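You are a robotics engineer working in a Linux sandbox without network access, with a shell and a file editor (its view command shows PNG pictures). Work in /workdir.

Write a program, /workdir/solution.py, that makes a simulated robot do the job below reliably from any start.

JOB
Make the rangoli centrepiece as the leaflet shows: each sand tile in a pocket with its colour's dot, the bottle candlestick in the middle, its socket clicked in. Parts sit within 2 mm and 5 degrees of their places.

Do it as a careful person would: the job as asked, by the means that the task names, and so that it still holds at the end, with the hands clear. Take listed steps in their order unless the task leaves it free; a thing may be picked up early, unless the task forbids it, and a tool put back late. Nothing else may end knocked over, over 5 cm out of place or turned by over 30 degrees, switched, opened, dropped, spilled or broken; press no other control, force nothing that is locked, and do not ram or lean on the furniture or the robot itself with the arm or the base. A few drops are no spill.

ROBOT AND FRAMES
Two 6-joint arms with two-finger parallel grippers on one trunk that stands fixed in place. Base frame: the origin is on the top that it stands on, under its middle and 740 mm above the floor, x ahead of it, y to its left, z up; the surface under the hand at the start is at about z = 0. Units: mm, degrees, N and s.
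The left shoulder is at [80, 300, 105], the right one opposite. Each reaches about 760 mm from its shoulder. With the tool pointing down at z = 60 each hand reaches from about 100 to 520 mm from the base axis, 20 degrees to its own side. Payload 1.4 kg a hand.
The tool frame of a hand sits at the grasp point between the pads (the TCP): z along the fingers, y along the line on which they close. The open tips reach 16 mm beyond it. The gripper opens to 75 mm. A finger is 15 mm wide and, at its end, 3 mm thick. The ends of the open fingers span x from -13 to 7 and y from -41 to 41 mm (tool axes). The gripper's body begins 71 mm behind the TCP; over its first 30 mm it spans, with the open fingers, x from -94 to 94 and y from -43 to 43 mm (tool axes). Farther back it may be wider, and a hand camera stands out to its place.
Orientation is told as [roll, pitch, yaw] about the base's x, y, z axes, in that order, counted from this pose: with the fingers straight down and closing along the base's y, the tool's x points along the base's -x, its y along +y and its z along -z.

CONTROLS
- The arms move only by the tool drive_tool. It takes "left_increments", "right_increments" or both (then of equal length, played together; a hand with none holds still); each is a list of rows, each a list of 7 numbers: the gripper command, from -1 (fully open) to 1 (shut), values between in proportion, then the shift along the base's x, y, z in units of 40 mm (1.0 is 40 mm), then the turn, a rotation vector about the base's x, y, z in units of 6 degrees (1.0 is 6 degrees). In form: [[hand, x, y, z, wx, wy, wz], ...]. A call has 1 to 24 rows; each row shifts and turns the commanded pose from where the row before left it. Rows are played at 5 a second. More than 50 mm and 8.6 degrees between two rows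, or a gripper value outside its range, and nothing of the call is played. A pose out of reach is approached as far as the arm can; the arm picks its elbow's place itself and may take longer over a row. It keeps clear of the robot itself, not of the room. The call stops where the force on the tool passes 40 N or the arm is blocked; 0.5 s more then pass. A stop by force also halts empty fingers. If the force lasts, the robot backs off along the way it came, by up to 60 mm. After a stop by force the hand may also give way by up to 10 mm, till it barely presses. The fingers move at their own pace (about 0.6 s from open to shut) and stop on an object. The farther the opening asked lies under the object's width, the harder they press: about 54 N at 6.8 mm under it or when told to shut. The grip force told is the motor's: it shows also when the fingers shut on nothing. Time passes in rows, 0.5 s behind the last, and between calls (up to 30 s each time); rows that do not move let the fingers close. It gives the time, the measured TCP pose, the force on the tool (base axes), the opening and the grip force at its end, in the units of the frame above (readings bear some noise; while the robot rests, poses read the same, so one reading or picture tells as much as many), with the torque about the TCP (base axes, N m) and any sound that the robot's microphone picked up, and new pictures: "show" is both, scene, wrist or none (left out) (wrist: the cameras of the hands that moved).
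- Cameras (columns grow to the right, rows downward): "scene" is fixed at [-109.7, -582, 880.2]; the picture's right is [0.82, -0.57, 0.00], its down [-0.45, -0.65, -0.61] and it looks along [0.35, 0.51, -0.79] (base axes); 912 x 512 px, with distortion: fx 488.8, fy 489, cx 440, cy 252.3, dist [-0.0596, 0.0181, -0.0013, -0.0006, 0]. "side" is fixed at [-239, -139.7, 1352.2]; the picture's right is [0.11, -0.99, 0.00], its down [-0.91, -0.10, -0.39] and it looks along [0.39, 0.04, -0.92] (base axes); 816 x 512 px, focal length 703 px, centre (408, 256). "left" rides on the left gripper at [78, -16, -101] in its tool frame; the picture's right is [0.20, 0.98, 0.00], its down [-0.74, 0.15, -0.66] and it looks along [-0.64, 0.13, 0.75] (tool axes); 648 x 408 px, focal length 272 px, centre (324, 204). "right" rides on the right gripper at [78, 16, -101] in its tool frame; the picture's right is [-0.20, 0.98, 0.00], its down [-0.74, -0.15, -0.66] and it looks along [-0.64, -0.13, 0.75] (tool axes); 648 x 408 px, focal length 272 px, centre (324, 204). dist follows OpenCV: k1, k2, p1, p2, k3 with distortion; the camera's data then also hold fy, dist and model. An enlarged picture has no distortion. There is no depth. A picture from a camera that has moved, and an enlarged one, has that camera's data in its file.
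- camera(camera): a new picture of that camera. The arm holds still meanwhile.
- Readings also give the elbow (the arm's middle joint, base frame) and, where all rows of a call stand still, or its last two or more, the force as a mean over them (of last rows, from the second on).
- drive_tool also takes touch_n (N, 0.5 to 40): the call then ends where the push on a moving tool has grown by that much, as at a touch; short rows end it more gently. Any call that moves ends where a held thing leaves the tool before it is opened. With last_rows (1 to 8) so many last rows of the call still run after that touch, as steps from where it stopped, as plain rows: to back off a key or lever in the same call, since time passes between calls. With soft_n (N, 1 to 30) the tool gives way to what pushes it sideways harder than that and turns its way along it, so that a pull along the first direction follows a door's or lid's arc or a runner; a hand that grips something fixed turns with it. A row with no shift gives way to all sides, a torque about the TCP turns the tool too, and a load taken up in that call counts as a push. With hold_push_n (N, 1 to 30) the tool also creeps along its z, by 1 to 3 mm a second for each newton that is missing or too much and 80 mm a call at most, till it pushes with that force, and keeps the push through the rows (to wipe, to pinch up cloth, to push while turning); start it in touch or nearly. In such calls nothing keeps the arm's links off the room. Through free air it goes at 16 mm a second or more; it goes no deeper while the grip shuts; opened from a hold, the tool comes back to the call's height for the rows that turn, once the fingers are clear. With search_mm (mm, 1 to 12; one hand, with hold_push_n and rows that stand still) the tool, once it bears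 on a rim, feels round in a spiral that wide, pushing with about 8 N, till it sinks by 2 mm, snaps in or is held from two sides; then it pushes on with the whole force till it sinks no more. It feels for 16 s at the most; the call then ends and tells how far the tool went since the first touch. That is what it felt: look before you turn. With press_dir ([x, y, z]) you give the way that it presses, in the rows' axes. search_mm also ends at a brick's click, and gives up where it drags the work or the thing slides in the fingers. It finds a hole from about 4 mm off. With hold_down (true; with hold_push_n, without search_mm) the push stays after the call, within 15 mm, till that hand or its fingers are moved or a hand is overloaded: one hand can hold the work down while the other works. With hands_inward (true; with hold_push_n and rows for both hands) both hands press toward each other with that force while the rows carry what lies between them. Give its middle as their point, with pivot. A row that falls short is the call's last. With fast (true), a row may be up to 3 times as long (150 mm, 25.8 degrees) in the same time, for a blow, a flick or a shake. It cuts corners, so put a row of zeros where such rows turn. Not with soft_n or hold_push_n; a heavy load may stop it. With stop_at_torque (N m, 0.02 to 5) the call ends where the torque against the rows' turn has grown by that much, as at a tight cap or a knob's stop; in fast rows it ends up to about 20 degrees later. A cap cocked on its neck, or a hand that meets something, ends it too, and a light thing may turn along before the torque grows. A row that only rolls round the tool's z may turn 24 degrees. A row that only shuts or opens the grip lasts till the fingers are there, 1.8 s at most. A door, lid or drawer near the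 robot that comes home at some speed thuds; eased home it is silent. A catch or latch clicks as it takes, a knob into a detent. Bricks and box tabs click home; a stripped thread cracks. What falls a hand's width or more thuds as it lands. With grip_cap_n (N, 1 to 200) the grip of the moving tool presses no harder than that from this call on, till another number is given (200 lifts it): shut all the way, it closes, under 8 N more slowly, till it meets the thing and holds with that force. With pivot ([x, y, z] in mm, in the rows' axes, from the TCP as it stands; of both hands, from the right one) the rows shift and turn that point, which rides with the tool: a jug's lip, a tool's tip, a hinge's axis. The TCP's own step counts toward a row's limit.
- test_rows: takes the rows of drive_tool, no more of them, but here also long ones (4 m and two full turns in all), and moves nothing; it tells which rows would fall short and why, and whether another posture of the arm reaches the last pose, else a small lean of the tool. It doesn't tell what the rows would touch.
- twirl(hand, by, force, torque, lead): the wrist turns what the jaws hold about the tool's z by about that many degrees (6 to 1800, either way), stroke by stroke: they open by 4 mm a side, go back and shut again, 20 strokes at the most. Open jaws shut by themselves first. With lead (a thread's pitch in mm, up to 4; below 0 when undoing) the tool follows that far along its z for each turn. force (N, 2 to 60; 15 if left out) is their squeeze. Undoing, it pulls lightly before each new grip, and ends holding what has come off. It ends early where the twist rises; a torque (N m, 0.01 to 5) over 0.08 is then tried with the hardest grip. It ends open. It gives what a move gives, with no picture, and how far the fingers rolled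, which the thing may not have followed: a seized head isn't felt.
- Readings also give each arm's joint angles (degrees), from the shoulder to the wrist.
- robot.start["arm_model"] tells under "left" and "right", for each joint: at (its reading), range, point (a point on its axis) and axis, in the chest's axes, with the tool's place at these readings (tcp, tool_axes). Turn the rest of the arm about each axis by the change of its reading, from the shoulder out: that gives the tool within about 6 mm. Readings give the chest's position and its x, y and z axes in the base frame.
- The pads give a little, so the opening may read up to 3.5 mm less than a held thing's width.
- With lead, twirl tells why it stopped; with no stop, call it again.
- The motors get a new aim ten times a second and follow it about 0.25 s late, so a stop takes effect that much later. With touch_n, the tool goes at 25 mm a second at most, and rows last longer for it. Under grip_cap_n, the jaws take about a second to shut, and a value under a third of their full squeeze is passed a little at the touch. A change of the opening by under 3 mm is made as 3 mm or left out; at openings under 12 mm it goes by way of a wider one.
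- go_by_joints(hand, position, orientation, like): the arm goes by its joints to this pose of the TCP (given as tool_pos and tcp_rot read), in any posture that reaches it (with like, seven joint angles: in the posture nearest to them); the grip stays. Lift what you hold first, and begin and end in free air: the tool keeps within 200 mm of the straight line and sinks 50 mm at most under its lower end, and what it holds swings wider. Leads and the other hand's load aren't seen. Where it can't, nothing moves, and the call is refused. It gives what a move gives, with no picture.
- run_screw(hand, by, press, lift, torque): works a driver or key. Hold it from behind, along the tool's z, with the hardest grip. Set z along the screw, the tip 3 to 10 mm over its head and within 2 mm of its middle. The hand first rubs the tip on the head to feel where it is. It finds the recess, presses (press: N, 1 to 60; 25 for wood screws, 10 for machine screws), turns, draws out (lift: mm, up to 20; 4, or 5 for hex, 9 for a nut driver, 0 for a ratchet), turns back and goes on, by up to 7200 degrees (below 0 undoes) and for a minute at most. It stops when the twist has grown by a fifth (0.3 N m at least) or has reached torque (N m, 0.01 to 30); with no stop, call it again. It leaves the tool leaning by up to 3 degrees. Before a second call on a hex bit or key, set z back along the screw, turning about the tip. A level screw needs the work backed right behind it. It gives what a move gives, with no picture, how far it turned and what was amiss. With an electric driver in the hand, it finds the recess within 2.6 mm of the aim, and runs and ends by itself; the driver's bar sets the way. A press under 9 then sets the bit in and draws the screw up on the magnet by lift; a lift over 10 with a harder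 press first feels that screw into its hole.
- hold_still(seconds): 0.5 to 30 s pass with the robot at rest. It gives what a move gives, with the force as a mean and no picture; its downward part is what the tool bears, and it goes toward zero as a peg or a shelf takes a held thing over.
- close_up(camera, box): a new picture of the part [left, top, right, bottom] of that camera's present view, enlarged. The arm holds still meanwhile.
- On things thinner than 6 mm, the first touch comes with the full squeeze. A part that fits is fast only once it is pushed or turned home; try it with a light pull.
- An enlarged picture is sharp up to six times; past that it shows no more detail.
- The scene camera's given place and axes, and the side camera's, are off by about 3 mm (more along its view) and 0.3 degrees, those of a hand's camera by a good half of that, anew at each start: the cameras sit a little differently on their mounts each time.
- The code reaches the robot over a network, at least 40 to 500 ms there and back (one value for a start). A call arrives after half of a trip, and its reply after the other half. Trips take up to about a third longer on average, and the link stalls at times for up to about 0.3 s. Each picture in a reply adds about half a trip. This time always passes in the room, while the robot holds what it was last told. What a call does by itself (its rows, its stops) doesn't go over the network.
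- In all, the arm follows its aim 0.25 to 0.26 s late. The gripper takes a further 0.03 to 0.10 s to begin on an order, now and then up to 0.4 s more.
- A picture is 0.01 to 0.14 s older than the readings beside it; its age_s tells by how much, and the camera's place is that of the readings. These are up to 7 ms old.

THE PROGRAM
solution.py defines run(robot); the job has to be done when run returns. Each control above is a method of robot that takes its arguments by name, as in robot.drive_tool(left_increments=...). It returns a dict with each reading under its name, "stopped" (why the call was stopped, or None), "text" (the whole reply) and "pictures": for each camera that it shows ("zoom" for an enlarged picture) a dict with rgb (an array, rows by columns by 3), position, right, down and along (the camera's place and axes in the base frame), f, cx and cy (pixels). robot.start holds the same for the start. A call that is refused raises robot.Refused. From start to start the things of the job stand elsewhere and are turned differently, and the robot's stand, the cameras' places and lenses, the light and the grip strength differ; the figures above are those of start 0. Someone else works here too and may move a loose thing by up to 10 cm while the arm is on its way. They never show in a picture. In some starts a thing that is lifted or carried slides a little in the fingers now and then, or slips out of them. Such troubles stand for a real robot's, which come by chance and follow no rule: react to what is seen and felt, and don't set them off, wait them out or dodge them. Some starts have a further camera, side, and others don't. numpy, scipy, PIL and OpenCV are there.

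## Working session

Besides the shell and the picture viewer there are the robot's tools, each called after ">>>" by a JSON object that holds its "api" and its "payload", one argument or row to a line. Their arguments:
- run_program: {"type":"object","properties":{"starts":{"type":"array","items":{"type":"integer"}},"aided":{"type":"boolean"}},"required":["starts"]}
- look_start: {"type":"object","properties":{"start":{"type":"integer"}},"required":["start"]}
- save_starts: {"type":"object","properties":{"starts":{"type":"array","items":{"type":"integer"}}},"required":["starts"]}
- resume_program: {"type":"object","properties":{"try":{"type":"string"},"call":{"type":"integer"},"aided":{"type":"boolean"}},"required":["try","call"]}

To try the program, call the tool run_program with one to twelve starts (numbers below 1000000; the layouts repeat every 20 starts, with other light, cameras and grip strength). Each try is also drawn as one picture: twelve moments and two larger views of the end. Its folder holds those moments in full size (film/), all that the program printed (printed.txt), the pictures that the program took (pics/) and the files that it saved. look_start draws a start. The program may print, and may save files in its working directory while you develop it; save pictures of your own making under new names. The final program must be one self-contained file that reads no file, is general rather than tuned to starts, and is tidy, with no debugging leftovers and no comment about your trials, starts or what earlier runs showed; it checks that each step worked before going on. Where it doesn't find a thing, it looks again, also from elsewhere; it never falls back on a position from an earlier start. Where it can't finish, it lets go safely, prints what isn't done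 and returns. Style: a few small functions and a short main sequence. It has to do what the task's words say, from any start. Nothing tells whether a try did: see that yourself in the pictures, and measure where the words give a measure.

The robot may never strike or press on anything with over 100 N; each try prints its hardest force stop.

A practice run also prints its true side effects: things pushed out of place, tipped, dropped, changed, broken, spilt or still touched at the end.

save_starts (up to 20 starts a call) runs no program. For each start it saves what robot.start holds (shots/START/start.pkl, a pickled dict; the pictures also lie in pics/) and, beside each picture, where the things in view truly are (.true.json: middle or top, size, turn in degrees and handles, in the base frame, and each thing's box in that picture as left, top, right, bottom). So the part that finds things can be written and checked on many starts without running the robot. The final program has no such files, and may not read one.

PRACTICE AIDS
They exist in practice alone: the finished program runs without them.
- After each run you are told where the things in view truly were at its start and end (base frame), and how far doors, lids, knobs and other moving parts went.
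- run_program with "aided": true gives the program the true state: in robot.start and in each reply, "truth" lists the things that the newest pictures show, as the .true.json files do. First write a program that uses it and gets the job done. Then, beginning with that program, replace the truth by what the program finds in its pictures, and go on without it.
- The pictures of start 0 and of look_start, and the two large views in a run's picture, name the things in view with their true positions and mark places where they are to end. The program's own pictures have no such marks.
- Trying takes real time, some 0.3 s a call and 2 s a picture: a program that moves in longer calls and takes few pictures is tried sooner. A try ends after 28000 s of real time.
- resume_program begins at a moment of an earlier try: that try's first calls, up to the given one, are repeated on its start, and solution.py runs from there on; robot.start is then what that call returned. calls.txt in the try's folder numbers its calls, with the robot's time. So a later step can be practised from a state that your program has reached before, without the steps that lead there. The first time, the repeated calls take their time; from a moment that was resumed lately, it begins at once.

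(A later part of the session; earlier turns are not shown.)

```bash
cd /workdir/dev; ls; wc -l p[0-9]_*.py; cat p1_geom.py p2_vis.py
```

```text
__pycache__
c1.py
c2.py
cal005.pkl
cal005b.pkl
cal9_4.pkl
cases.pkl
cases.py
ed.py
exp1.py
io_.py
kin.py
m1.py
m2.py
m3.py
m4.py
m5.py
m6.py
m7.py
m8.py
main.py
mk.py
off.py
old_p7.txt
opt_survey.py
p1_geom.py
p2_vis.py
p3_parts.py
p4_find.py
p5_arm.py
p6_plan.py
p7_job.py
p9_dev.py
parts2.pkl
r_new.pkl
r_old.pkl
refine.py
show.py
sim.py
surv.pkl
surv2.pkl
t1.py
t10.py
t11.py
t12.py
t13.py
t14.py
t15.py
t16.py
t17.py
t18.py
t19.py
t2.py
t20.py
t21.py
t22.py
t23.py
t24.py
t25.py
t26.py
t27.py
t3.py
t4.py
t5.py
t6.py
t7.py
t8.py
t9.py
views.pkl
vis.py
  124 p1_geom.py
  164 p2_vis.py
  160 p3_parts.py
  202 p4_find.py
  139 p5_arm.py
   48 p6_plan.py
  442 p7_job.py
   32 p9_dev.py
 1311 total
"""Build the rangoli centrepiece: tiles into their pockets, then the bottle candlestick.

The slate's printed dots calibrate both arms and their hand cameras. Every part is found by colour,
measured by its edges before the grasp and again in the fingers, and checked once it is let go.
Units are mm, degrees and N; poses are 4 x 4 matrices.
"""
from contextlib import suppress
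from functools import cache, cached_property
from itertools import product
from types import SimpleNamespace

import cv2
import numpy as np
from numpy.linalg import inv, norm
from scipy.optimize import least_squares
from scipy.spatial import ConvexHull, cKDTree

cv2.setNumThreads(1)


class Trouble(Exception):
    """A step did not work."""


# ---------------------------------------------------------------- poses

def sin(angle):
    return np.sin(np.radians(angle))


def cos(angle):
    return np.cos(np.radians(angle))


def bearing(x, y):
    return np.degrees(np.arctan2(y, x))


def pose(x=0, y=0, z=0, rx=0, ry=0, rz=0):
    """A shift and a rotation vector."""
    T = np.eye(4)
    T[:3, :3] = cv2.Rodrigues(np.radians([rx, ry, rz], dtype=float))[0]
    T[:3, 3] = x, y, z
    return T


def between(A, B):
    """The shift and the rotation vector from A to B, in the axes that both are given in."""
    R = B[:3, :3] @ A[:3, :3].T
    axis = np.array([R[2, 1] - R[1, 2], R[0, 2] - R[2, 0], R[1, 0] - R[0, 1]]) / 2
    return np.r_[B[:3, 3] - A[:3, 3], axis * bearing((np.trace(R) - 1) / 2, norm(axis)) / (norm(axis) + 1e-12)]


def moved(T, step):
    """T shifted and turned about its own origin; undoes between()."""
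    out = pose(0, 0, 0, *step[3:]) @ T
    out[:3, 3] = T[:3, 3] + step[:3]
    return out


def apply(T, points):
    return np.asarray(points, float) @ T[:3, :3].T + T[:3, 3]


def heading(T):
    return bearing(T[0, 0], T[1, 0])


def tilt(T):
    return bearing(T[2, 2], norm(T[:2, 2]))


# ---------------------------------------------------------------- the arms

SIDE = {"left": -1, "right": 1}
UPPER_ARM, FOREARM, FOREARM_BEND, WRIST, WRIST_TO_TCP = 264.05, 252.25, 13.77, 74.0, np.array([44.0, 0, 166.3])
JOINT_LOW, JOINT_HIGH = np.array([-145, -86, 4, -87.5, -86, -117]), np.array([145, 116, 173, 87.5, 86, 117])
FINGERS_DOWN = pose(ry=180)
# Mean and spread of an arm's errors: base place and tilt, joint zeros, sag, camera mount, play of the first joint.
ERROR_MEAN = np.array([0] * 11 + [0.45, 0.9, 1.1, 1.5] + [0] * 6 + [0.11])
ERROR_SPREAD = np.array([5] * 3 + [1] * 2 + [2] * 6 + [0.3, 0.5, 0.4, 0.8] + [2] * 3 + [0.2] * 3 + [0.05])


def arm_base(hand):
    return np.array([60, -300 * SIDE[hand], 105])


def links(hand, q):
    """Poses of the elbow, the wrist and the tool for six joint angles."""
    elbow = pose(*arm_base(hand), rz=q[0]) @ pose(20, ry=q[1]) @ pose(z=UPPER_ARM, ry=q[2] - FOREARM_BEND)
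    wrist = elbow @ pose(z=FOREARM, ry=q[3] + FOREARM_BEND)
    return elbow, wrist, wrist @ pose(z=WRIST, rx=q[4]) @ pose(rz=q[5]) @ pose(*WRIST_TO_TCP)


def joints(hand, T):
    """Joint angles for a tool pose; out of reach they break the elbow's limit."""
    x, y, z = apply(T, -WRIST_TO_TCP) - arm_base(hand)
    swing = bearing(x, y)
    R = pose(rz=-swing) @ T
    pitch = bearing(R[2, 2], R[0, 2]) % 360
    out, up = np.hypot(x, y) - 20 - WRIST * sin(pitch), z - WRIST * cos(pitch)
    fold = (out ** 2 + up ** 2 - UPPER_ARM ** 2 - FOREARM ** 2) / (2 * UPPER_ARM * FOREARM)
    fold = np.degrees(np.arccos(np.clip(fold, -1, 1))) if fold < 0.98 else -30
    shoulder = bearing(up, out) - bearing(UPPER_ARM + FOREARM * cos(fold), FOREARM * sin(fold))
    elbow = fold + FOREARM_BEND
    return np.array([swing, shoulder, elbow, pitch - shoulder - elbow,
                     -np.degrees(np.arcsin(R[1, 2])), bearing(R[1, 1], R[1, 0])])


def leeway(q):
    """Degrees left to the nearest joint limit."""
    return min((q - JOINT_LOW).min(), (JOINT_HIGH - q).min())


def true_tool(hand, errors, q, play=0):
    """Where the tool really is when the motors read q."""
    elbow = UPPER_ARM * sin(q[1])
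    forearm = FOREARM * sin(q[1] + q[2] - FOREARM_BEND)
    grip = (WRIST + 56 * cos(q[4])) * sin(q[1:4].sum()) + 9 * cos(q[5]) * cos(q[1:4].sum())
    load = np.array([(3.5 * elbow + 2.2 * forearm + grip) / 1000, (2.2 * forearm + grip) / 1000, grip / 200,
                     0.28 * sin(q[4]) * cos(q[1:4].sum())])
    T = links(hand, q + errors[5:11] + np.r_[errors[21] * play, errors[11:15] * load, 0])[2]
    return pose(*arm_base(hand)) @ pose(*errors[:5]) @ pose(*-arm_base(hand)) @ T


# ---------------------------------------------------------------- pictures

# Greenness, warmth and brightness, each from and to, with the table's green as the standard.
COLOURS = {"green": (0.14, 0.5, -0.2, 0.25, 60, 999), "white": (-0.13, 0.12, -0.12, 0.2, 165, 999),
           "cream": (-0.1, 0.24, 0.13, 0.52, 110, 999), "red": (-1.1, -0.42, 0.45, 1, 55, 999),
           "blue": (-1, -0.1, -1, -0.4, 25, 999), "yellow": (0.25, 1, 0.45, 1, 115, 999),
           "orange": (-0.42, 0.15, 0.35, 1, 70, 999), "brass": (-0.3, 0.55, 0.45, 1, 30, 225),
           "wood": (-0.05, 0.1, 0.42, 0.72, 80, 999)}


def bits_of(names):
    return sum(1 << k for k, colour in enumerate(COLOURS) if colour in names.split())


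class View:
    """A hand camera's picture; its pose follows the arm's calibration."""

    def __init__(self, arm, picture):
        self.arm, self.rgb, self.width, self.play = arm, picture["rgb"], arm.width, arm.play
        self.f, self.centre = picture["f"], np.array([picture["cx"], picture["cy"]]) - 0.5
        self.q = joints(arm.hand, camera_pose(picture) @ inv(arm.mount))
        self.update()

    def update(self):
        self.tool = true_tool(self.arm.hand, self.arm.errors, self.q, self.play)
        self.T = self.tool @ self.arm.mount @ pose(*self.arm.errors[15:21])

    @cached_property
    def colours(self):
        return colour_bits(balanced(self))

    def mask(self, colours):
        return (self.colours & bits_of(colours) > 0).astype(np.uint8)

    def pixels(self, points):
        P = apply(inv(self.T), points)
        return P[..., :2] / np.maximum(P[..., 2:], 1) * self.f + self.centre

    def scale(self, points):
        """Pixels per mm at these points."""
        return self.f / np.maximum(apply(inv(self.T), points)[..., 2], 1)

    def ground(self, pixels, z):
        ray = np.insert((pixels - self.centre) / self.f, 2, 1, axis=-1) @ self.T[:3, :3].T
        return self.T[:3, 3] + ray * (z - self.T[2, 3]) / np.minimum(ray[..., 2:], -0.05)

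    def contains(self, pixels, border=0):
        return ((pixels >= border) & (pixels <= np.array(self.rgb.shape[1::-1]) - 1 - border)).all(-1)


def camera_pose(picture):
    T = np.eye(4)
    T[:3] = np.transpose([picture[key] for key in ("right", "down", "along", "position")])
    return T


def sample(image, pixels):
    flat = np.clip(pixels, -9, 9999).reshape(len(pixels), -1, 2).astype(np.float32)
    return cv2.remap(image, flat, None, cv2.INTER_LINEAR).reshape(pixels.shape[:-1] + image.shape[2:])


# ---------------------------------------------------------------- the slate (its frame is on its top face)

SLATE_TOP, SLATE_RADIUS, POCKET_DEPTH = 20, 124, 6
DOTS = np.array([(r * cos(a + turn), r * sin(a + turn), z, size) for turn in range(0, 360, 60) for r, a, z, size in [
    (74, 0, -6.1, 6.5), (95, 30, -6.1, 6.5), (40, 30, 0, 1.5), (48, 30, 0, 2.1), (58, 30, 0, 2.9), (113, 0, 0, 3.4),
    (115, 8, 0, 2.5), (115, -8, 0, 2.5), (117, 15, 0, 1.7), (117, -15, 0, 1.7)]])


def bright_dots(view):
    """Middle and radius, in pixels, of each small bright ellipse."""
    grey = cv2.GaussianBlur(view.rgb.max(2).astype(np.float32), (0, 0), 0.6)
    grey -= cv2.morphologyEx(grey, cv2.MORPH_OPEN, np.ones((int(view.f / 7),) * 2, np.uint8))
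    found = []
    for level in (45, 85):
        _, labels, boxes, _ = cv2.connectedComponentsWithStats((grey > level).astype(np.uint8), connectivity=4)
        for label, (x, y, w, h, area) in enumerate(boxes):
            if 3 < area and w * h < 2.5 * area and max(w, h) < view.f / 6 and view.contains(
                    np.array([[x, y], [x + w, y + h]]), 2).all():
                crop = np.s_[y - 1:y + h + 1, x - 1:x + w + 1]
                own = (labels[crop] == label).astype(np.uint8)
                weight = np.clip((grey[crop] / np.percentile(grey[crop][own > 0], 80) - 0.25) / 0.55, 0, 1)
                m = cv2.moments((weight * cv2.dilate(own, None)).astype(np.float32))
                dot = x - 1 + m["m10"] / m["m00"], y - 1 + m["m01"] / m["m00"], np.sqrt(m["m00"] / np.pi)
                is_ellipse = m["m00"] ** 2 > 10.5 * np.sqrt(max(m["mu20"] * m["mu02"] - m["mu11"] ** 2, 0))
                if is_ellipse and all(np.hypot(dot[0] - u, dot[1] - v) > 2 for u, v, _ in found):
                    found.append(dot)
    return np.reshape(found, (-1, 3))


def dot_radius(view, points, size):
    """Pixels that a level dot's radius comes to."""
    ray = view.T[:3, 3] - points
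    return size * view.scale(points) ** 1.5 * np.sqrt(np.abs(ray[:, 2]) / view.f)


def slate_guesses(view, dots):
    """Likely slate poses, by a vote of the dots."""
    points = view.ground(dots[:, :2], SLATE_TOP)
    size = dots[:, 2] / dot_radius(view, points, 1)
    i, j = np.nonzero((np.abs(np.log(size[:, None] / DOTS[:, 3])) < 0.4) & (norm(points, axis=1) < 800)[:, None])
    votes = []
    for turn, scale in product(range(0, 60, 2) if len(i) else (), (0.9, 1, 1.1)):
        middles = points[i, :2] - scale * apply(pose(rz=turn), DOTS[j, :3])[:, :2]
        count = cKDTree(middles).query_ball_point(middles, 4, return_length=True)
        votes.append((count.max(), *middles[count.argmax()], turn, scale))
    eye = view.T[:3, 3]
    return [pose(*eye + ([x, y, SLATE_TOP] - eye) / scale, rz=turn) for _, x, y, turn, scale in sorted(votes)[:-5:-1]]


def match_slate(views, dots, S, reaches):
    """Refine the slate's pose on ever nearer dots; gives the number of dots matched and the pose."""
    start = S
    for reach in reaches:
        pairs = []
        for view, seen in zip(views, dots):
            points = apply(S, DOTS[:, :3])
            gap, k = cKDTree(seen[:, :2]).query(view.pixels(points))
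            ratio = seen[k, 2] / (dot_radius(view, points, DOTS[:, 3]) + 0.3)
            good = (gap < reach * view.scale(points) + 0.4) & (ratio > 0.6) & (ratio < 1.5)
            pairs.append((view, DOTS[good, :3], seen[k[good], :2]))
        count = sum(len(model) for _, model, _ in pairs)
        if count < 6:
            return 0, start
        S = moved(start, least_squares(lambda x: np.concatenate(
            [(view.pixels(apply(moved(start, x), model)) - seen).ravel() for view, model, seen in pairs]
            + [x * 0.03]), between(start, S), loss="cauchy", f_scale=0.3 * max(1, reach), xtol=1e-3).x)
    return count, S


def see_slate(views, expected=None):
    """The slate's pose as these pictures (all from one place) show it, or None."""
    dots = [np.vstack([bright_dots(view), [-99, -99, 1]]) for view in views]
    count, S = (0, None) if expected is None else match_slate(views, dots, expected, (3, 2, 1, 0.5, 0.4))
    if count < 12:
        fits = [match_slate(views, dots, guess, (5, 4, 3, 2, 1, 0.5)) for guess in slate_guesses(views[0], dots[0])]
        count, S = max([(count + 2, S)] * (count > 0) + [fit for fit in fits if fit[0] > 13] + [(0, None)],
                       key=lambda fit: fit[0])
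    if count < 10 or tilt(S) > 12:
        return None
    return S if expected is None else S @ pose(rz=60 * round((heading(expected) - heading(S)) / 60))


def calibrate(arms, sightings, S):
    """Fit the arms' errors and the slate's place to the sightings (view, slate in camera); gives the slate's pose."""
    def misfit(x):
        for arm, errors in zip(arms, x[3:].reshape(len(arms), -1)):
            arm.errors = ERROR_MEAN + ERROR_SPREAD * errors
        slate, out = pose(x[0], x[1], SLATE_TOP, rz=x[2]), [x[3:]]
        for view, seen in sightings:
            view.update()
            out.append(between(slate, view.T @ seen) / [0.5, 0.5, 0.5, 0.12, 0.12, 0.12] * 200 / max(200, seen[2, 3]))
        return np.concatenate(out)

    x = np.r_[S[:2, 3], heading(S), np.ravel([(arm.errors - ERROR_MEAN) / ERROR_SPREAD for arm in arms])]
    x = least_squares(misfit, x, max_nfev=8, ftol=1e-2, method="trf", x_scale="jac").x
    x = least_squares(misfit, x, loss="soft_l1", f_scale=2, max_nfev=8, ftol=1e-2, x_scale="jac").x
    residues = np.abs(misfit(x))
    log('cal', len(sightings), F(residues[:len(x) - 3].max(), 1), F(np.sort(residues[len(x) - 3:].reshape(-1, 6).max(1))[-4:], 1))
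    if residues[:len(x) - 3].max() > 4.5 or (residues[len(x) - 3:].reshape(-1, 6).max(1) > 8).sum() > 2:
        raise Trouble("the slate has not stood still")
    return pose(x[0], x[1], SLATE_TOP, rz=x[2])
```

```bash
cd /workdir/dev; cat p3_parts.py p4_find.py
```

```text
# ---------------------------------------------------------------- shapes

class Shape:
    """An outline swept along a profile of (scale, height, colour from there on), from the foot up the outside."""

    def __init__(self, outline, profile):
        colours = np.array([step[2] for step in profile[:-1]])
        self.outline, self.bits = np.array(outline, float), np.array([bits_of(names) for names in colours])
        scale, z = np.array([step[:2] for step in profile], float).T
        V = self.corners = np.array([np.insert(self.outline * s, 2, h, axis=1) for s, h in zip(scale, z)])
        W = self.next = np.roll(V, -1, axis=1)
        self.normals = np.cross(W[1:] - V[:-1], V[1:] - W[:-1])
        self.triangles = np.concatenate([np.stack(t, 2).reshape(-1, 3, 3) for t in (
            (V[:-1], W[:-1], W[1:]), (V[:-1], W[1:], V[1:]))])
        bend, named = np.diff(bearing(np.diff(scale), np.diff(z))), colours != ""
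        self.drawn = (cos(bend) < 0.8) | (colours[1:] != colours[:-1]) & named[1:] & named[:-1]
        self.height, self.skin = z.max(), np.vstack([V, (V + W) / 2])[:, ::1 + len(outline) // 12].reshape(-1, 3)

    def facing(self, T, eye):
        return ((apply(inv(T), eye) - self.corners[:-1]) * self.normals).sum(2) > 0

    def patch(self, T, eye, colours):
        """Corners of the faces of these colours that face the eye."""
        faces = self.facing(T, eye) & (self.bits & bits_of(colours) > 0)[:, None]
        return apply(T, np.vstack([V[rings][faces] for V in (self.corners, self.next) for rings in np.s_[:-1, 1:]]))

    def edges(self, T, eye):
        """Points along the creases and outlines that face the eye, their directions, and the colours to each side."""
        V, W, front = apply(T, self.corners), apply(T, self.next), self.facing(T, eye)
        around = (front[1:] != front[:-1]) | (front[1:] & self.drawn[:, None])
        upward = front != np.roll(front, 1, axis=1)
        a, b = np.vstack([V[1:-1][around], V[:-1][upward]]), np.vstack([W[1:-1][around], V[1:][upward]])
        counts = np.round(norm(b - a, axis=1) / 1.5).astype(int)
        share = np.concatenate([(np.arange(n) + 0.5) / max(n, 1) for n in counts])
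        a, along = np.repeat(a, counts, 0), np.repeat(b - a, counts, 0)
        bits = self.bits[:, None] * front
        sides = np.vstack([np.dstack([bits[:-1], bits[1:]])[around], np.dstack([bits, np.roll(bits, 1, 1)])[upward]])
        return a + share[:, None] * along, along / norm(along, axis=1, keepdims=True), np.repeat(sides, counts, 0)


CIRCLE = [(cos(a), sin(a)) for a in range(0, 360, 10)]
PETAL = [(-27.7, 0), (-8, -12), (6, -15), (17, -11.3), (27.9, 0), (17, 11.3), (6, 15), (-8, 12)]
DIAMOND = [(-19.8, 0), (0, -12), (19.8, 0), (0, 12)]
TILES = {"yellow petal": PETAL, "red petal": PETAL, "white diamond": DIAMOND, "blue diamond": DIAMOND}
SHAPES = {kind: Shape(outline, [(0, 0, ""), (0.9, 0, "foot"), (1, 1.5, "wood"), (1, 9, kind.split()[0]),
                                (1, 18, kind.split()[0]), (0, 18, "")]) for kind, outline in TILES.items()}
PROFILES = {
    "bottle": [(0, 0, ""), (23, 0, ""), (26.3, 4, "glass"), (26.9, 12, "blue"), (26.9, 30, "band"), (26.9, 36, "red"),
               (26.9, 58, "band"), (26.9, 64, "yellow brass"), (26.9, 86, "brass orange"), (24, 99, "brass orange"), (19.7, 105.5, ""),
               (14.3, 110.5, ""), (12.8, 115, "glass"), (13.2, 122, "blue"), (13, 136, "glass"), (12.1, 137.5, ""),
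               (13.5, 144, ""), (12.6, 150, ""), (9.5, 150, ""), (9.5, 125, "")],
    "ring": [(16.6, 0, ""), (21, 0, ""), (23.2, 1.5, "orange"), (23.2, 10.3, "wood"), (21.4, 12.1, "orange"),
             (16.9, 12.1, "wood"), (15.5, 10.7, ""), (15.5, 0.8, ""), (16.6, 0, ""), (21, 0, "")],
    "socket": [(0, 0, ""), (7.5, 0, ""), (8.7, 3, ""), (8.7, 12, ""), (17, 12, "brass"), (17, 16, "brass"),
               (13, 16, "brass"), (13, 36.8, "brass"), (11.7, 38, "brass"), (10.4, 36.8, ""), (10.4, 18, ""), (0, 18, "")],
    "dish": [(15, 0, ""), (25.5, 0, ""), (28, 2, ""), (28, 11, "white"), (26.3, 11, "white"), (26.3, 3, "white"),
             (13.4, 3, ""), (13.4, 1, ""), (15, 0, ""), (25.5, 0, "")],
    "candle": [(0, 0, ""), (10, 0, ""), (10, 12, "cream white"), (10, 75, "cream white"), (0, 75, "")]}
SHAPES.update({name: Shape(CIRCLE, profile) for name, profile in PROFILES.items()})


def hand_blocks(hand, width):
    """The hand as blocks, each between two rectangles (x from, x to, y from, y to, z) in the tool's axes."""
    levels = [(-5, 3, 16), (-18, 7, 0), (-48, 19, -32), (-88, 32, -50)]
    fingers = [[(x, 7, side * width / 2, side * (width / 2 + thick), z) for x, thick, z in pair]
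               for side in (-1, 1) for pair in zip(levels, levels[1:])]
    half, y = max(48, width / 2 + 32), 16 * SIDE[hand]
    boxes = [(-94, 7, -half, half, -57, -85), (-94, -15, -30, 30, -85, -170), (62, 94, y - 22, y + 22, -86, -135)]
    return fingers + [[(*box[:4], z) for z in box[4:]] for box in boxes]


def block_points(block, spacing):
    counts = 2 + (np.abs([block[1][1] - block[1][0], block[1][3] - block[1][2], block[1][4] - block[0][4]]) // spacing)
    return np.array([(x, y, z) for x0, x1, y0, y1, z in np.linspace(*block, int(counts[2]))
                     for x in np.linspace(x0, x1, int(counts[0])) for y in np.linspace(y0, y1, int(counts[1]))])


@cache
def hand_points(hand, width):
    return np.vstack([block_points(block, 12) for block in hand_blocks(hand, width)])


@cache
def finger_triangles(hand, width):
    blocks = [block_points(block, 999) for block in hand_blocks(hand, width)[:7]]
    return np.concatenate([corners[ConvexHull(corners).simplices] for corners in blocks])


def blockers(view, solids):
    """Triangles of the camera's own fingers and of the solids (shape, pose)."""
    fingers = apply(view.tool, finger_triangles(view.arm.hand, round(view.width - 0.5)))
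    return np.concatenate([fingers] + [apply(T, shape.triangles) for shape, T in solids])


def hidden(points, eye, triangles):
    """Which points the triangles hide from the eye."""
    triangles = (triangles - eye)[np.abs(np.linalg.det(triangles - eye)) > 1]
    a, b, c = ((points - eye).astype(np.float32) @ m.T for m in inv(triangles).astype(np.float32).transpose(2, 0, 1))
    return ((a > 0) & (b > 0) & (c > 0) & (a + b + c > 1 + 1 / norm(points - eye, axis=1, keepdims=True))).any(1)


# ---------------------------------------------------------------- measuring a part by its edges

import os
SGN=int(os.environ.get("SGN",1));PEN=float(os.environ.get("PEN",.05))
def edge_clues(view, shape, T, reach, others):
    """For each visible edge point: how a step of the pose moves it, and where (mm) and how clearly edges cross it."""
    eye = view.T[:3, 3]
    points, along, sides = shape.edges(T, eye)
    keep = view.contains(view.pixels(points), 4)
    keep[keep] = ~hidden(points[keep], eye, blockers(view, [(shape, T), *others]))
    if keep.sum() < 3:
        return np.zeros((0, 6)), np.zeros((0, 4)), np.zeros((0, 4)), np.zeros((0, 1))
    points, along, sides = points[keep], along[keep], sides[keep].T[..., None]
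    pixels, scale = view.pixels(points), view.scale(points)[:, None]
    along = view.pixels(points + along) - pixels
    across = along[:, ::-1] * [1, -1] / (norm(along, axis=1, keepdims=True) + 1e-9)
    own = apply(inv(T), points)
    slopes = np.transpose([((view.pixels(apply(moved(T, step), own)) - pixels) * across).sum(1)
                           for step in np.eye(6) / 10]) * 10 / scale
    grain = max(0.12, 0.6 / scale.mean())
    offsets = np.arange(-reach - 4 * grain, reach + 4 * grain, grain)
    image = cv2.GaussianBlur(view.rgb.astype(np.float32), (0, 0), grain * scale.mean())
    strip = sum(sample(image, (pixels + k * along)[:, None] + (across * scale)[:, None] * offsets[:, None])
                for k in np.linspace(-1.2, 1.2, 7)) / 7
    contrast = norm(strip[:, 2:] - strip[:, :-2], axis=2) / np.sqrt(strip[:, 1:-1].mean(2) + 20)
    left, mid, right = contrast[:, :-2], contrast[:, 1:-1], contrast[:, 2:]
    places = offsets[2:-2] + grain * np.clip((right - left) / (4 * mid - 2 * left - 2 * right + 1e-9), -0.5, 0.5)
    strength = np.where((mid >= left) & (mid > right), np.minimum(mid, 4) ** 2, 0)
    strength *= mid / (cv2.dilate(mid, np.ones((1, 7))) + 1e-9)
    colours = colour_bits(strip * view.arm.gain, 0.12)
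    fitting = ((sides == 0) | (sides & [colours[:, :-4], colours[:, 4:]][::SGN] > 0)).all(0) & (strength > 0)
    strength *= np.where(fitting | ~fitting.any(1, keepdims=True), 1, PEN)
    best = np.argsort(-strength + np.abs(places) / 10, axis=1)[:, :4]
    return slopes, np.take_along_axis(places, best, 1), np.take_along_axis(strength, best, 1), grain + 0 * scale


def fit_edges(views, shape, T, spread, reach=3, others=()):
    """The pose near T (within about spread) that fits the edges best, and the share of its edges that were found."""
    start, stiffness = T, 1 / np.square(spread)
    for reach, tries in ((reach, 60), (1.5, 12), (1.2, 1)):
        slopes, places, strength, grain = map(np.concatenate, zip(
            *[edge_clues(view, shape, T, reach, others) for view in views]))
        if len(slopes) < 12:
            return start, 0
        steps = np.random.default_rng(0).normal(size=(tries, 6)) * np.minimum(spread, reach) * np.linspace(
            0, 0.7, tries)[:, None]
        for blur in np.geomspace(reach / 4, 0.12, 10):
            variance = blur ** 2 + grain ** 2
            weight = strength * np.exp(-0.5 * (places - (steps @ slopes.T)[..., None]) ** 2 / variance)
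            support = weight.sum(2)
            weight /= (support[..., None] + 1) * variance
            H = slopes.T * weight.sum(2)[:, None] @ slopes + np.diag(stiffness)
            g = (weight * places).sum(2) @ slopes + stiffness * between(T, start)
            steps = np.linalg.solve(H, g[..., None])[..., 0]
        best = np.argmax(np.log1p(support).sum(1) - (steps - between(T, start)) ** 2 @ stiffness)
        T = moved(T, steps[best])
    return T, (support[best] > 1.5).mean()


# ---------------------------------------------------------------- finding parts by their colours

TABLE_GREEN = np.array([160, 185, 157])
# The colours whose blobs give a part away, the big parts first.
KEYS = [("bottle", "red"), ("bottle", "red yellow brass"), ("dish", "white"), ("ring", "orange"),
        *[(kind, kind.split()[0]) for kind in TILES], ("candle", "cream white"), ("socket", "brass")]


def tints(rgb):
    r, g, b = np.moveaxis(rgb, -1, 0)
    brightness = np.maximum(np.maximum(r, g), b) + 1
    return (2 * g - r - b) / brightness, (r - b) / brightness, brightness


def colour_bits(rgb, slack=0):
    """For each pixel, one bit for each colour that it may have."""
    green, warm, bright = tints(rgb.astype(np.float32))
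    return sum(((green > a - slack) & (green < b + slack) & (warm > c - slack) & (warm < d + slack)
                & (bright > e * (1 - 4 * slack)) & (bright < f * (1 + slack))).astype(np.uint16) << k
               for k, (a, b, c, d, e, f) in enumerate(COLOURS.values()))


def balanced(view):
    """The picture with the table's green brought to the standard."""
    rgb = cv2.GaussianBlur(view.rgb.astype(np.float32), (0, 0), 0.7)
    green, warm, bright = tints(rgb)
    table = (green > 0.15) & (warm < 0.35) & (warm < green) & (bright > 90)
    if table.sum() > 1000:
        view.arm.gain = TABLE_GREEN / np.median(rgb[table], axis=0)
    return rgb * view.arm.gain


def outline_of(pixels):
    """The convex outline of the pixels, its area and its middle."""
    hull = cv2.convexHull(np.float32(pixels))
    m = cv2.moments(hull)
    return hull, m["m00"], np.array([m["m10"], m["m01"]]) / (m["m00"] + 1e-9)


def blobs(view, colours):
    mask = cv2.morphologyEx(view.mask(colours), cv2.MORPH_CLOSE, np.ones((5, 5) if " " in colours else (1, 1)))
    contours = cv2.findContours(cv2.morphologyEx(mask, cv2.MORPH_OPEN, np.ones((3, 3))), cv2.RETR_EXTERNAL,
                                cv2.CHAIN_APPROX_SIMPLE)[0]
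    return [outline_of(np.vstack([c[:, 0] + nudge for nudge in product((-0.4, 0.4), repeat=2)])) for c in contours]


def lay_on_blob(view, kind, colours, T, blob):
    """Slide a part, resting as T, under a blob; gives how well their outlines agree and the pose."""
    hull, area, middle = blob
    T, shape = T.copy(), SHAPES[kind]
    height = T[2, 3] + T[2, 2] * shape.height / 2
    T[:2, 3] = view.ground(middle, height)[:2] - T[:2, 2] * shape.height / 2
    for _ in range(3):
        points = shape.patch(T, view.T[:3, 3], colours)
        model, size, centre = outline_of(view.pixels(points)) if len(points) else (None, 0, None)
        if not 0.4 < size / area < 2.5:
            return 0, T
        T[:3, 3] += view.ground(middle, height) - view.ground(centre, height)
    shared = cv2.intersectConvexConvex(hull, model + np.float32(middle - centre))[0]
    return shared / (area + size - shared), T


def rest_poses(kind):
    return [pose(rz=turn) for turn in range(0, {"petal": 360, "diamond": 180}.get(kind.split()[-1], 1), 12)]


def colour_share(view, kind, T, others=(), heights=None):
    """The share of the part's coloured faces that show their colour, or None where too little of it is in sight."""
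    shape, eye = SHAPES[kind], view.T[:3, 3]
    faces = shape.facing(T, eye) & (shape.bits % bits_of("wood") > 0)[:, None]
    points = apply(T, (shape.corners[:-1] + shape.corners[1:] + shape.next[:-1] + shape.next[1:])[faces] / 4)
    weight = np.abs(((eye - points) * (shape.normals[faces] @ T[:3, :3].T)).sum(1))
    pixels = view.pixels(points)
    clear = view.contains(pixels, 3)
    if heights is not None:
        rays = np.linspace(points, eye, 150)
        clear &= (heights[cells(rays)].T < rays[..., 2] + 3).all(0)
    if clear.any():
        clear &= ~hidden(points, eye, blockers(view, [(shape, T), *others]))
    if weight[clear].sum() <= 0.5 * weight.sum():
        return None
    x, y = pixels[clear].round().astype(int).T
    return np.average(view.colours[y, x] & shape.bits[faces.nonzero()[0]][clear] > 0, weights=weight[clear])


def sightings_of(view, kind, colours, floor):
    """Where the blobs of these colours may be such a part, each with a score up to 1."""
    for blob in blobs(view, colours):
        place = view.ground(blob[2], SHAPES[kind].height / 3)
        if 80 < blob[1] / view.scale(place) ** 2 < 7000 and floor(place) is not None:
            fits = [lay_on_blob(view, kind, colours, pose(z=floor(place)) @ rest, blob) for rest in rest_poses(kind)]
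            agreement, T = max(fits, key=lambda fit: fit[0])
            score = np.sqrt(agreement * (colour_share(view, kind, T) or 0)) if agreement > 0.55 else 0
            if score > 0.62:
                yield SimpleNamespace(kind=kind, T=T, score=score, view=view, spot=blob[2], place=None)


def explains(part, sight):
    """Whether what was sighted is just this part again."""
    corners = apply(part.T, SHAPES[part.kind].skin)
    inside = cv2.pointPolygonTest(outline_of(sight.view.pixels(corners))[0], tuple(sight.spot), True)
    return inside > -2 or norm((middle_of(part) - middle_of(sight))[:2]) < 22


def confirm(sight, views, heights):
    """Refine a sighted part's pose; gives how well all pictures that should show it bear it out, up to 1."""
    shares = [(colour_share(view, sight.kind, sight.T, heights=heights), view) for view in views]
    shown = [view for share, view in sorted((pair for pair in shares if pair[0] is not None), key=lambda pair: -pair[0])]
    if not shown:
        return 0
    sight.T = fit_edges(shown[:3], SHAPES[sight.kind], sight.T, [5, 5, 0.2, 0.1, 0.1, 5], 3 + SHAPES[sight.kind].height / 25)[0]
    better = shown[:(len(shown) * 2 + 2) // 3]
    detail = sum(view.scale(sight.T[:3, 3]) for view in better)
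    return np.mean([colour_share(view, sight.kind, sight.T) or 0 for view in better]) * min(1, detail) ** 0.5


def middle_of(part):
    return apply(part.T, [0, 0, SHAPES[part.kind].height / 2])


# ---------------------------------------------------------------- a map of heights over the table

CELL, MAP_CORNER, MAP_SIZE = 2, np.array([-200, -800]), np.array([480, 800])
MAP_POINTS = np.insert(np.moveaxis(np.indices(MAP_SIZE), 0, -1) * CELL + MAP_CORNER, 2, 0, axis=-1).astype(np.float32)
# Length and width of each tray, and its holder rings. The tall side with the label is the far one.
TRAYS = [(294, 259, []), (242, 220, [(-4, 3), (60, -56)])]
TRAY_FLOOR, TRAY_RIM, TRAY_WALL = 6, 12, 42


def cells(points):
    return tuple(np.clip(((points[..., :2] - MAP_CORNER) / CELL + 0.5).astype(int), 0, MAP_SIZE - 1).T)


def height_map(solids):
    """Each solid is some points; it fills their outline up to the highest of them."""
    heights = np.zeros(MAP_SIZE, np.float32)
    for points in sorted(solids, key=lambda points: points[:, 2].max()):
        outline = cv2.convexHull(np.column_stack(cells(points)[::-1]).astype(np.int32))
        cv2.fillConvexPoly(heights, outline, float(points[:, 2].max()))
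    return heights


def disc(x, y, z, radius):
    return np.insert(np.array(CIRCLE) * radius + [x, y], 2, z, axis=1)


def slab(x0, x1, y0, y1, z):
    return np.array([(x, y, z) for x in (x0, x1) for y in (y0, y1)])


def ever_seen(views, colour):
    """The cells where some picture shows this colour on the table."""
    seen = np.zeros(MAP_SIZE, np.uint8)
    for view in views:
        seen |= sample(cv2.erode(view.mask(colour), None), view.pixels(MAP_POINTS))
    return seen


def find_tray(green, length, width):
    """The place of a rectangle of this size with the table's green round it; its far wall hides the green there."""
    best = []
    for turn in range(-35, 36):
        x, y, _ = np.moveaxis(apply(pose(rz=-turn), MAP_POINTS[:221, :221] - MAP_POINTS[110, 110]), -1, 0)
        outside = np.maximum(np.abs(x) - length / 2, np.abs(y) - width / 2) - 1.5
        fit = cv2.filter2D(green.astype(np.float32), -1, np.tanh(outside / 2) * (np.abs(outside) < 10) * (x < length / 2))
        best.append((fit.max(), *MAP_POINTS.reshape(-1, 3)[fit.argmax()], turn))
    return pose(*max(best)[1:4], rz=max(best)[4])


def furniture(views):
    """Heights of the trays, the leaning leaflet and the robot's own feet; the cells seen bare; the table's extent."""
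    green = ever_seen(views, "green")
    solids = [disc(0, 0, 600, 65)] + [solid for y in (-300, 300) for solid in (
        disc(60, y, 150, 58), slab(20, 100, y - 105, y + 105, 12))]
    for length, width, holders in TRAYS:
        x, y, T = length / 2, width / 2, find_tray(green, length, width)
        solids += [apply(T, solid) for solid in [
            slab(-x, x, -y, y, TRAY_FLOOR), slab(x - 5, x, -y, y, TRAY_WALL), slab(-x, 5 - x, -y, y, TRAY_RIM),
            slab(-x, x, -y, 5 - y, TRAY_RIM), slab(-x, x, y - 5, y, TRAY_RIM), *[disc(*at, 18, 15) for at in holders]]]
    heights = height_map(solids)
    paper = ever_seen(views, "white") & ~green & (heights == 0) & (np.abs(MAP_POINTS[..., 0] - 550) < 130)
    paper = cv2.morphologyEx(paper, cv2.MORPH_OPEN, np.ones((15, 35)))
    leaflet = height_map([MAP_POINTS[paper > 0] + [0, 0, 1]] * int(paper.any()))
    heights = np.maximum(heights, np.minimum(np.maximum.accumulate(leaflet).cumsum(0) * CELL * 2.1, 300))
    table = height_map([MAP_POINTS[cv2.erode(green, np.ones((15, 15))) > 0] + [0, 0, 1]])
    return heights, green, (table > 0) & (MAP_POINTS[..., 0] > 60) & (MAP_POINTS[..., 0] < 680)


class Room:
    """The heights with three ever wider margins round them."""

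    def __init__(self, heights):
        self.layers = [cv2.dilate(heights.astype(np.float32), cv2.getStructuringElement(cv2.MORPH_ELLIPSE, (n, n))) + up
                       for n, up in ((3, 0.5), (9, 7), (17, 15))]

    def crowding(self, points):
        """How many of the points strike something, and a price for coming near."""
        at = cells(points)
        hits, near, close_by = ((points[:, 2] < layer[at]).sum() for layer in self.layers)
        return hits, 3 * np.sqrt(hits) + np.sqrt(near) + 0.3 * np.sqrt(close_by)
```

```bash
cd /workdir/dev; cat p5_arm.py p6_plan.py
```

```text
# ---------------------------------------------------------------- driving an arm

class Arm:
    """One arm with its gripper and camera. Poses given to it are true ones; its readings are off by its errors."""

    def __init__(self, robot, hand):
        self.robot, self.hand, self.errors, self.gain = robot, hand, ERROR_MEAN.copy(), np.ones(3)
        self.opening, self.play, self.q, self.load, self.heard = 75, 0, None, None, ""
        self.note(robot.start)
        self.mount = inv(self.reading) @ camera_pose(robot.start["pictures"][hand])
        self.rest = np.array([-45 * SIDE[hand], -55, 115, 80, 0, 0])

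    def note(self, reply):
        roll, pitch, yaw = reply[self.hand + "_tcp_rot"]
        self.reading = pose(*reply[self.hand + "_tool_pos"], rz=yaw) @ pose(ry=pitch) @ pose(rx=roll) @ FINGERS_DOWN
        before, self.q = self.q, joints(self.hand, self.reading)
        if before is not None:
            self.play = np.clip(self.play - (self.q[0] - before[0]) / self.errors[21], -1, 1)
        self.reply, self.width, self.heard = reply, reply[self.hand + "_width"], self.heard + reply.get("heard", "")

    def tool_at(self, q):
        return true_tool(self.hand, self.errors, q, self.play)

    @property
    def tool(self):
        return self.tool_at(self.q)

    def angles(self, T, rounds=3):
        """Motor angles that bring the tool to T."""
        q = joints(self.hand, T)
        for _ in range(rounds if leeway(q) > -8 else 0):
            q = joints(self.hand, links(self.hand, q)[2] @ inv(self.tool_at(q)) @ T)
        return q

    def body(self):
        """Points of the hand and of what it holds, in the tool's axes."""
        if self.load is None:
            return hand_points(self.hand, round(self.opening))
        return np.vstack([hand_points(self.hand, round(self.width)), apply(self.load.held, SHAPES[self.load.kind].skin)])

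    def drive(self, aims, rest=2):
        """Pass through these motor poses."""
        steps = [between(a, b) / [40, 40, 40, 6, 6, 6] for a, b in zip([self.reading] + aims, aims)]
        rows = [[1 - self.opening / 37.5, *map(float, step)] for step in steps + [np.zeros(6)] * rest]
        for first in range(0, len(rows), 24):
            self.note(self.robot.drive_tool(**{self.hand + "_increments": rows[first:first + 24]}))
            if self.reply["stopped"]:
                raise Trouble(f"the {self.hand} arm was stopped: {self.reply['stopped']}")

    def shift(self, step, pace=12):
        count = int(max(norm(step[:3]) / pace, norm(step[3:]) / 4)) + 1
        self.drive([moved(self.reading, np.array(step) * (k + 1) / count) for k in range(count)])

    def way_to(self, T):
        return between(self.reading, links(self.hand, self.angles(T))[2])

    def settle(self, T, within=1.0):
        """Go straight to T and take up what the soft joints leave over."""
        for attempt in range(6):
            step = self.way_to(T)
            if max(norm(step[:3]), norm(step[3:])) < within:
                return
            self.shift(step * (1 if attempt == 0 or norm(step[:3]) > 3 else 0.7))
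        if norm(self.way_to(T)[:3]) > 4:
            raise Trouble(f"the {self.hand} arm does not get to its place")

    def swing(self, corners):
        """Go by the joints through these motor angles."""
        legs = [waypoints(self.hand, a, b, 28, 7.5) for a, b in zip([self.q] + corners, corners)]
        self.drive([links(self.hand, q)[2] for leg in legs for q in leg], rest=5)

    def grip(self, opening):
        self.opening = min(opening, 75)
        self.drive([])

    def look(self, points=None):
        """A picture, enlarged round the points if any are given."""
        if points is None:
            return View(self, self.robot.camera(camera=self.hand)["pictures"][self.hand])
        lens = self.robot.start["pictures"][self.hand]
        size = np.array(lens["rgb"].shape[1::-1])
        P = apply(inv(self.tool @ self.mount @ pose(*self.errors[15:21])), points)
        pixels = np.clip(P[:, :2] / np.maximum(P[:, 2:], 1) * lens["f"] + [lens["cx"], lens["cy"]], 0, size)
        half = size / 2 * np.clip(((np.ptp(pixels, axis=0) + 24) / size).max(), 0.2, 0.95)
        middle = np.clip((pixels.min(0) + pixels.max(0)) / 2, half, size - half)
        box = np.r_[middle - half, middle + half].tolist()
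        return View(self, self.robot.close_up(camera=self.hand, box=box)["pictures"]["zoom"])


def waypoints(hand, a, b, mm, degrees):
    """Joint angles from a to b, at most so far apart at the tool."""
    probes = [links(hand, q)[2] for q in np.linspace(a, b, 8)]
    steps = np.array([between(A, B) for A, B in zip(probes, probes[1:])]) * 7
    count = int(max(norm(steps[:, :3], axis=1).max() / mm, norm(steps[:, 3:], axis=1).max() / degrees)) + 1
    return np.linspace(a, b, count + 1)[1:]


def route(arm, goal, room):
    """Motor angles to pass on a short, clear way to the goal; the shoulder lifts the hand over what stands between."""
    body = arm.body()
    allowed = max(room.crowding(apply(arm.tool_at(q), body))[0] for q in (arm.q, goal))

    @cache
    def price(a, b):
        steps = waypoints(arm.hand, a, b, 10, 4)
        hits, near = np.transpose([room.crowding(apply(arm.tool_at(q), body)) for q in steps])
        return len(steps) + 5 * near.sum() + 1000 * hits.sum() if hits.max() <= allowed else np.inf

    def lifted(q, lift, fold):
        return tuple(np.r_[q[0], np.maximum(q[1:] + fold * (arm.rest - q)[1:] - [lift, 0, 0, 0, 0], JOINT_LOW[1:])])

    best, least = None, np.inf
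    for fold in (0, 0.3, 0.7):
        for up, down in sorted(product((0, 3, 6, 10, 16, 24, 34), repeat=2), key=sum):
            way = [tuple(arm.q), lifted(arm.q, up, fold), lifted(goal, down, fold), tuple(goal)]
            cost = price(*way[:2]) + price(*way[2:])
            if cost + len(waypoints(arm.hand, *way[1:3], 10, 4)) < least and cost + price(*way[1:3]) < least:
                best, least = way, cost + price(*way[1:3])
        if least < 1000:
            break
    if best is None:
        raise Trouble(f"there is no clear way for the {arm.hand} arm")
    return [np.array(q) for q in dict.fromkeys(best)][1:]


def viewpoint(arm, target, room, rng):
    """Motor angles of some clear pose whose camera looks at the target, from near and from above if it can."""
    buried = room.crowding(target[None])[0]
    for far in np.linspace(0, 1, 8000) ** 0.7:
        sight = pose(*target, *rng.normal(size=2) * (10 + 30 * far)) @ pose(rz=rng.uniform(0, 360)) @ FINGERS_DOWN
        aside = pose(rx=-rng.uniform(12, 25), ry=rng.normal() * 12)
        camera = sight @ pose(z=-rng.uniform(190, 260 + 500 * far)) @ aside
        q = joints(arm.hand, camera @ inv(arm.mount))
        if leeway(q) > 4 and room.crowding(apply(arm.tool_at(q), arm.body()) - [0, 0, 10])[1] == 0 and (
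                buried or room.crowding(np.linspace(target, camera[:3, 3], 60))[0] == 0):
            return q
    raise Trouble(f"the {arm.hand} camera cannot be brought to see there")


# ---------------------------------------------------------------- choosing how to move a part

STANDOFF, LIFT = pose(z=-35), 18


def grasps(width, height, depth=11.5, turns=(0,), along=(0,), price=0):
    """Tool poses in the part's axes; the pads meet the part at this height, so far beyond the TCP."""
    return [SimpleNamespace(width=width, price=price + abs(pitch) / 20, T=pose(rz=turn) @ pose(
        x * (-1 if turn == 180 else 1), 0, height + 3 * abs(sin(pitch)), ry=-pitch) @ FINGERS_DOWN @ pose(-1, 0, -depth))
        for turn, x, pitch in product(turns, along, (-20, -10, 0, 10, 20, 28, 35))]


GRASPS = {"petal": grasps(30, 13, turns=(0, 180), along=(6,)) + grasps(30, 17.5, turns=(0, 180), along=(6,), price=8)
          + grasps(55.6, 13, turns=(90, -90), price=8),
          "diamond": grasps(24, 13) + grasps(20.6, 13, turns=(31, -31), price=0.5) + grasps(39.6, 13, turns=(90,), price=4)
          + grasps(20.6, 13, turns=(31, -31), along=(-7, 7), price=4)
          + grasps(20.6, 17.5, turns=(31, -31), along=(-7, 0, 7), price=9),
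          "bottle": grasps(27, 134, 4), "ring": grasps(46, 7.5), "socket": grasps(26, 28, 10), "dish": grasps(56, 7.5),
          "candle": grasps(20, 55, 7)}
# The turns about its upright axis under which a part looks the same.
ALIKE = {"petal": [0], "diamond": [0, 180], **{kind: range(0, 360, 15) for kind in SHAPES if kind not in TILES}}


def holds(arm, kind, T, room, rise, among=None):
    """For each grasp that works on a part at T and above it: its least price, and the part's pose turned to suit."""
    form, found = kind.split()[-1], {}
    for (index, way), turn in product(enumerate(GRASPS[form]), ALIKE[form]):
        if among is not None and index not in among:
            continue
        tool = T @ pose(rz=turn) @ way.T
        if leeway(joints(arm.hand, tool)) < -2:
            continue
        poses = tool, tool @ STANDOFF, pose(z=rise) @ tool
        spare = min(leeway(arm.angles(P, 1)) for P in poses)
        body = hand_points(arm.hand, round(min(way.width + 14, 75)))
        hits, near = room.crowding(np.vstack([apply(P, body) for P in poses])) if spare > 2 else (1, 0)
        price = way.price + near / 2 + 6 / max(spare, 2) + abs(joints(arm.hand, tool)[5]) / 200
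        if hits == 0 and price < found.get(index, (np.inf,))[0]:
            found[index] = price, T @ pose(rz=turn)
    return found


def moves(arm, part, takes, place, sets):
    """The ways to bring a part to a place with one grasp."""
    return [SimpleNamespace(price=takes[k][0] + sets[k][0], arm=arm, part=part, place=place, start=takes[k][1],
                            goal=sets[k][1], index=k, grasp=GRASPS[part.kind.split()[-1]][k]) for k in takes.keys() & sets.keys()]
```

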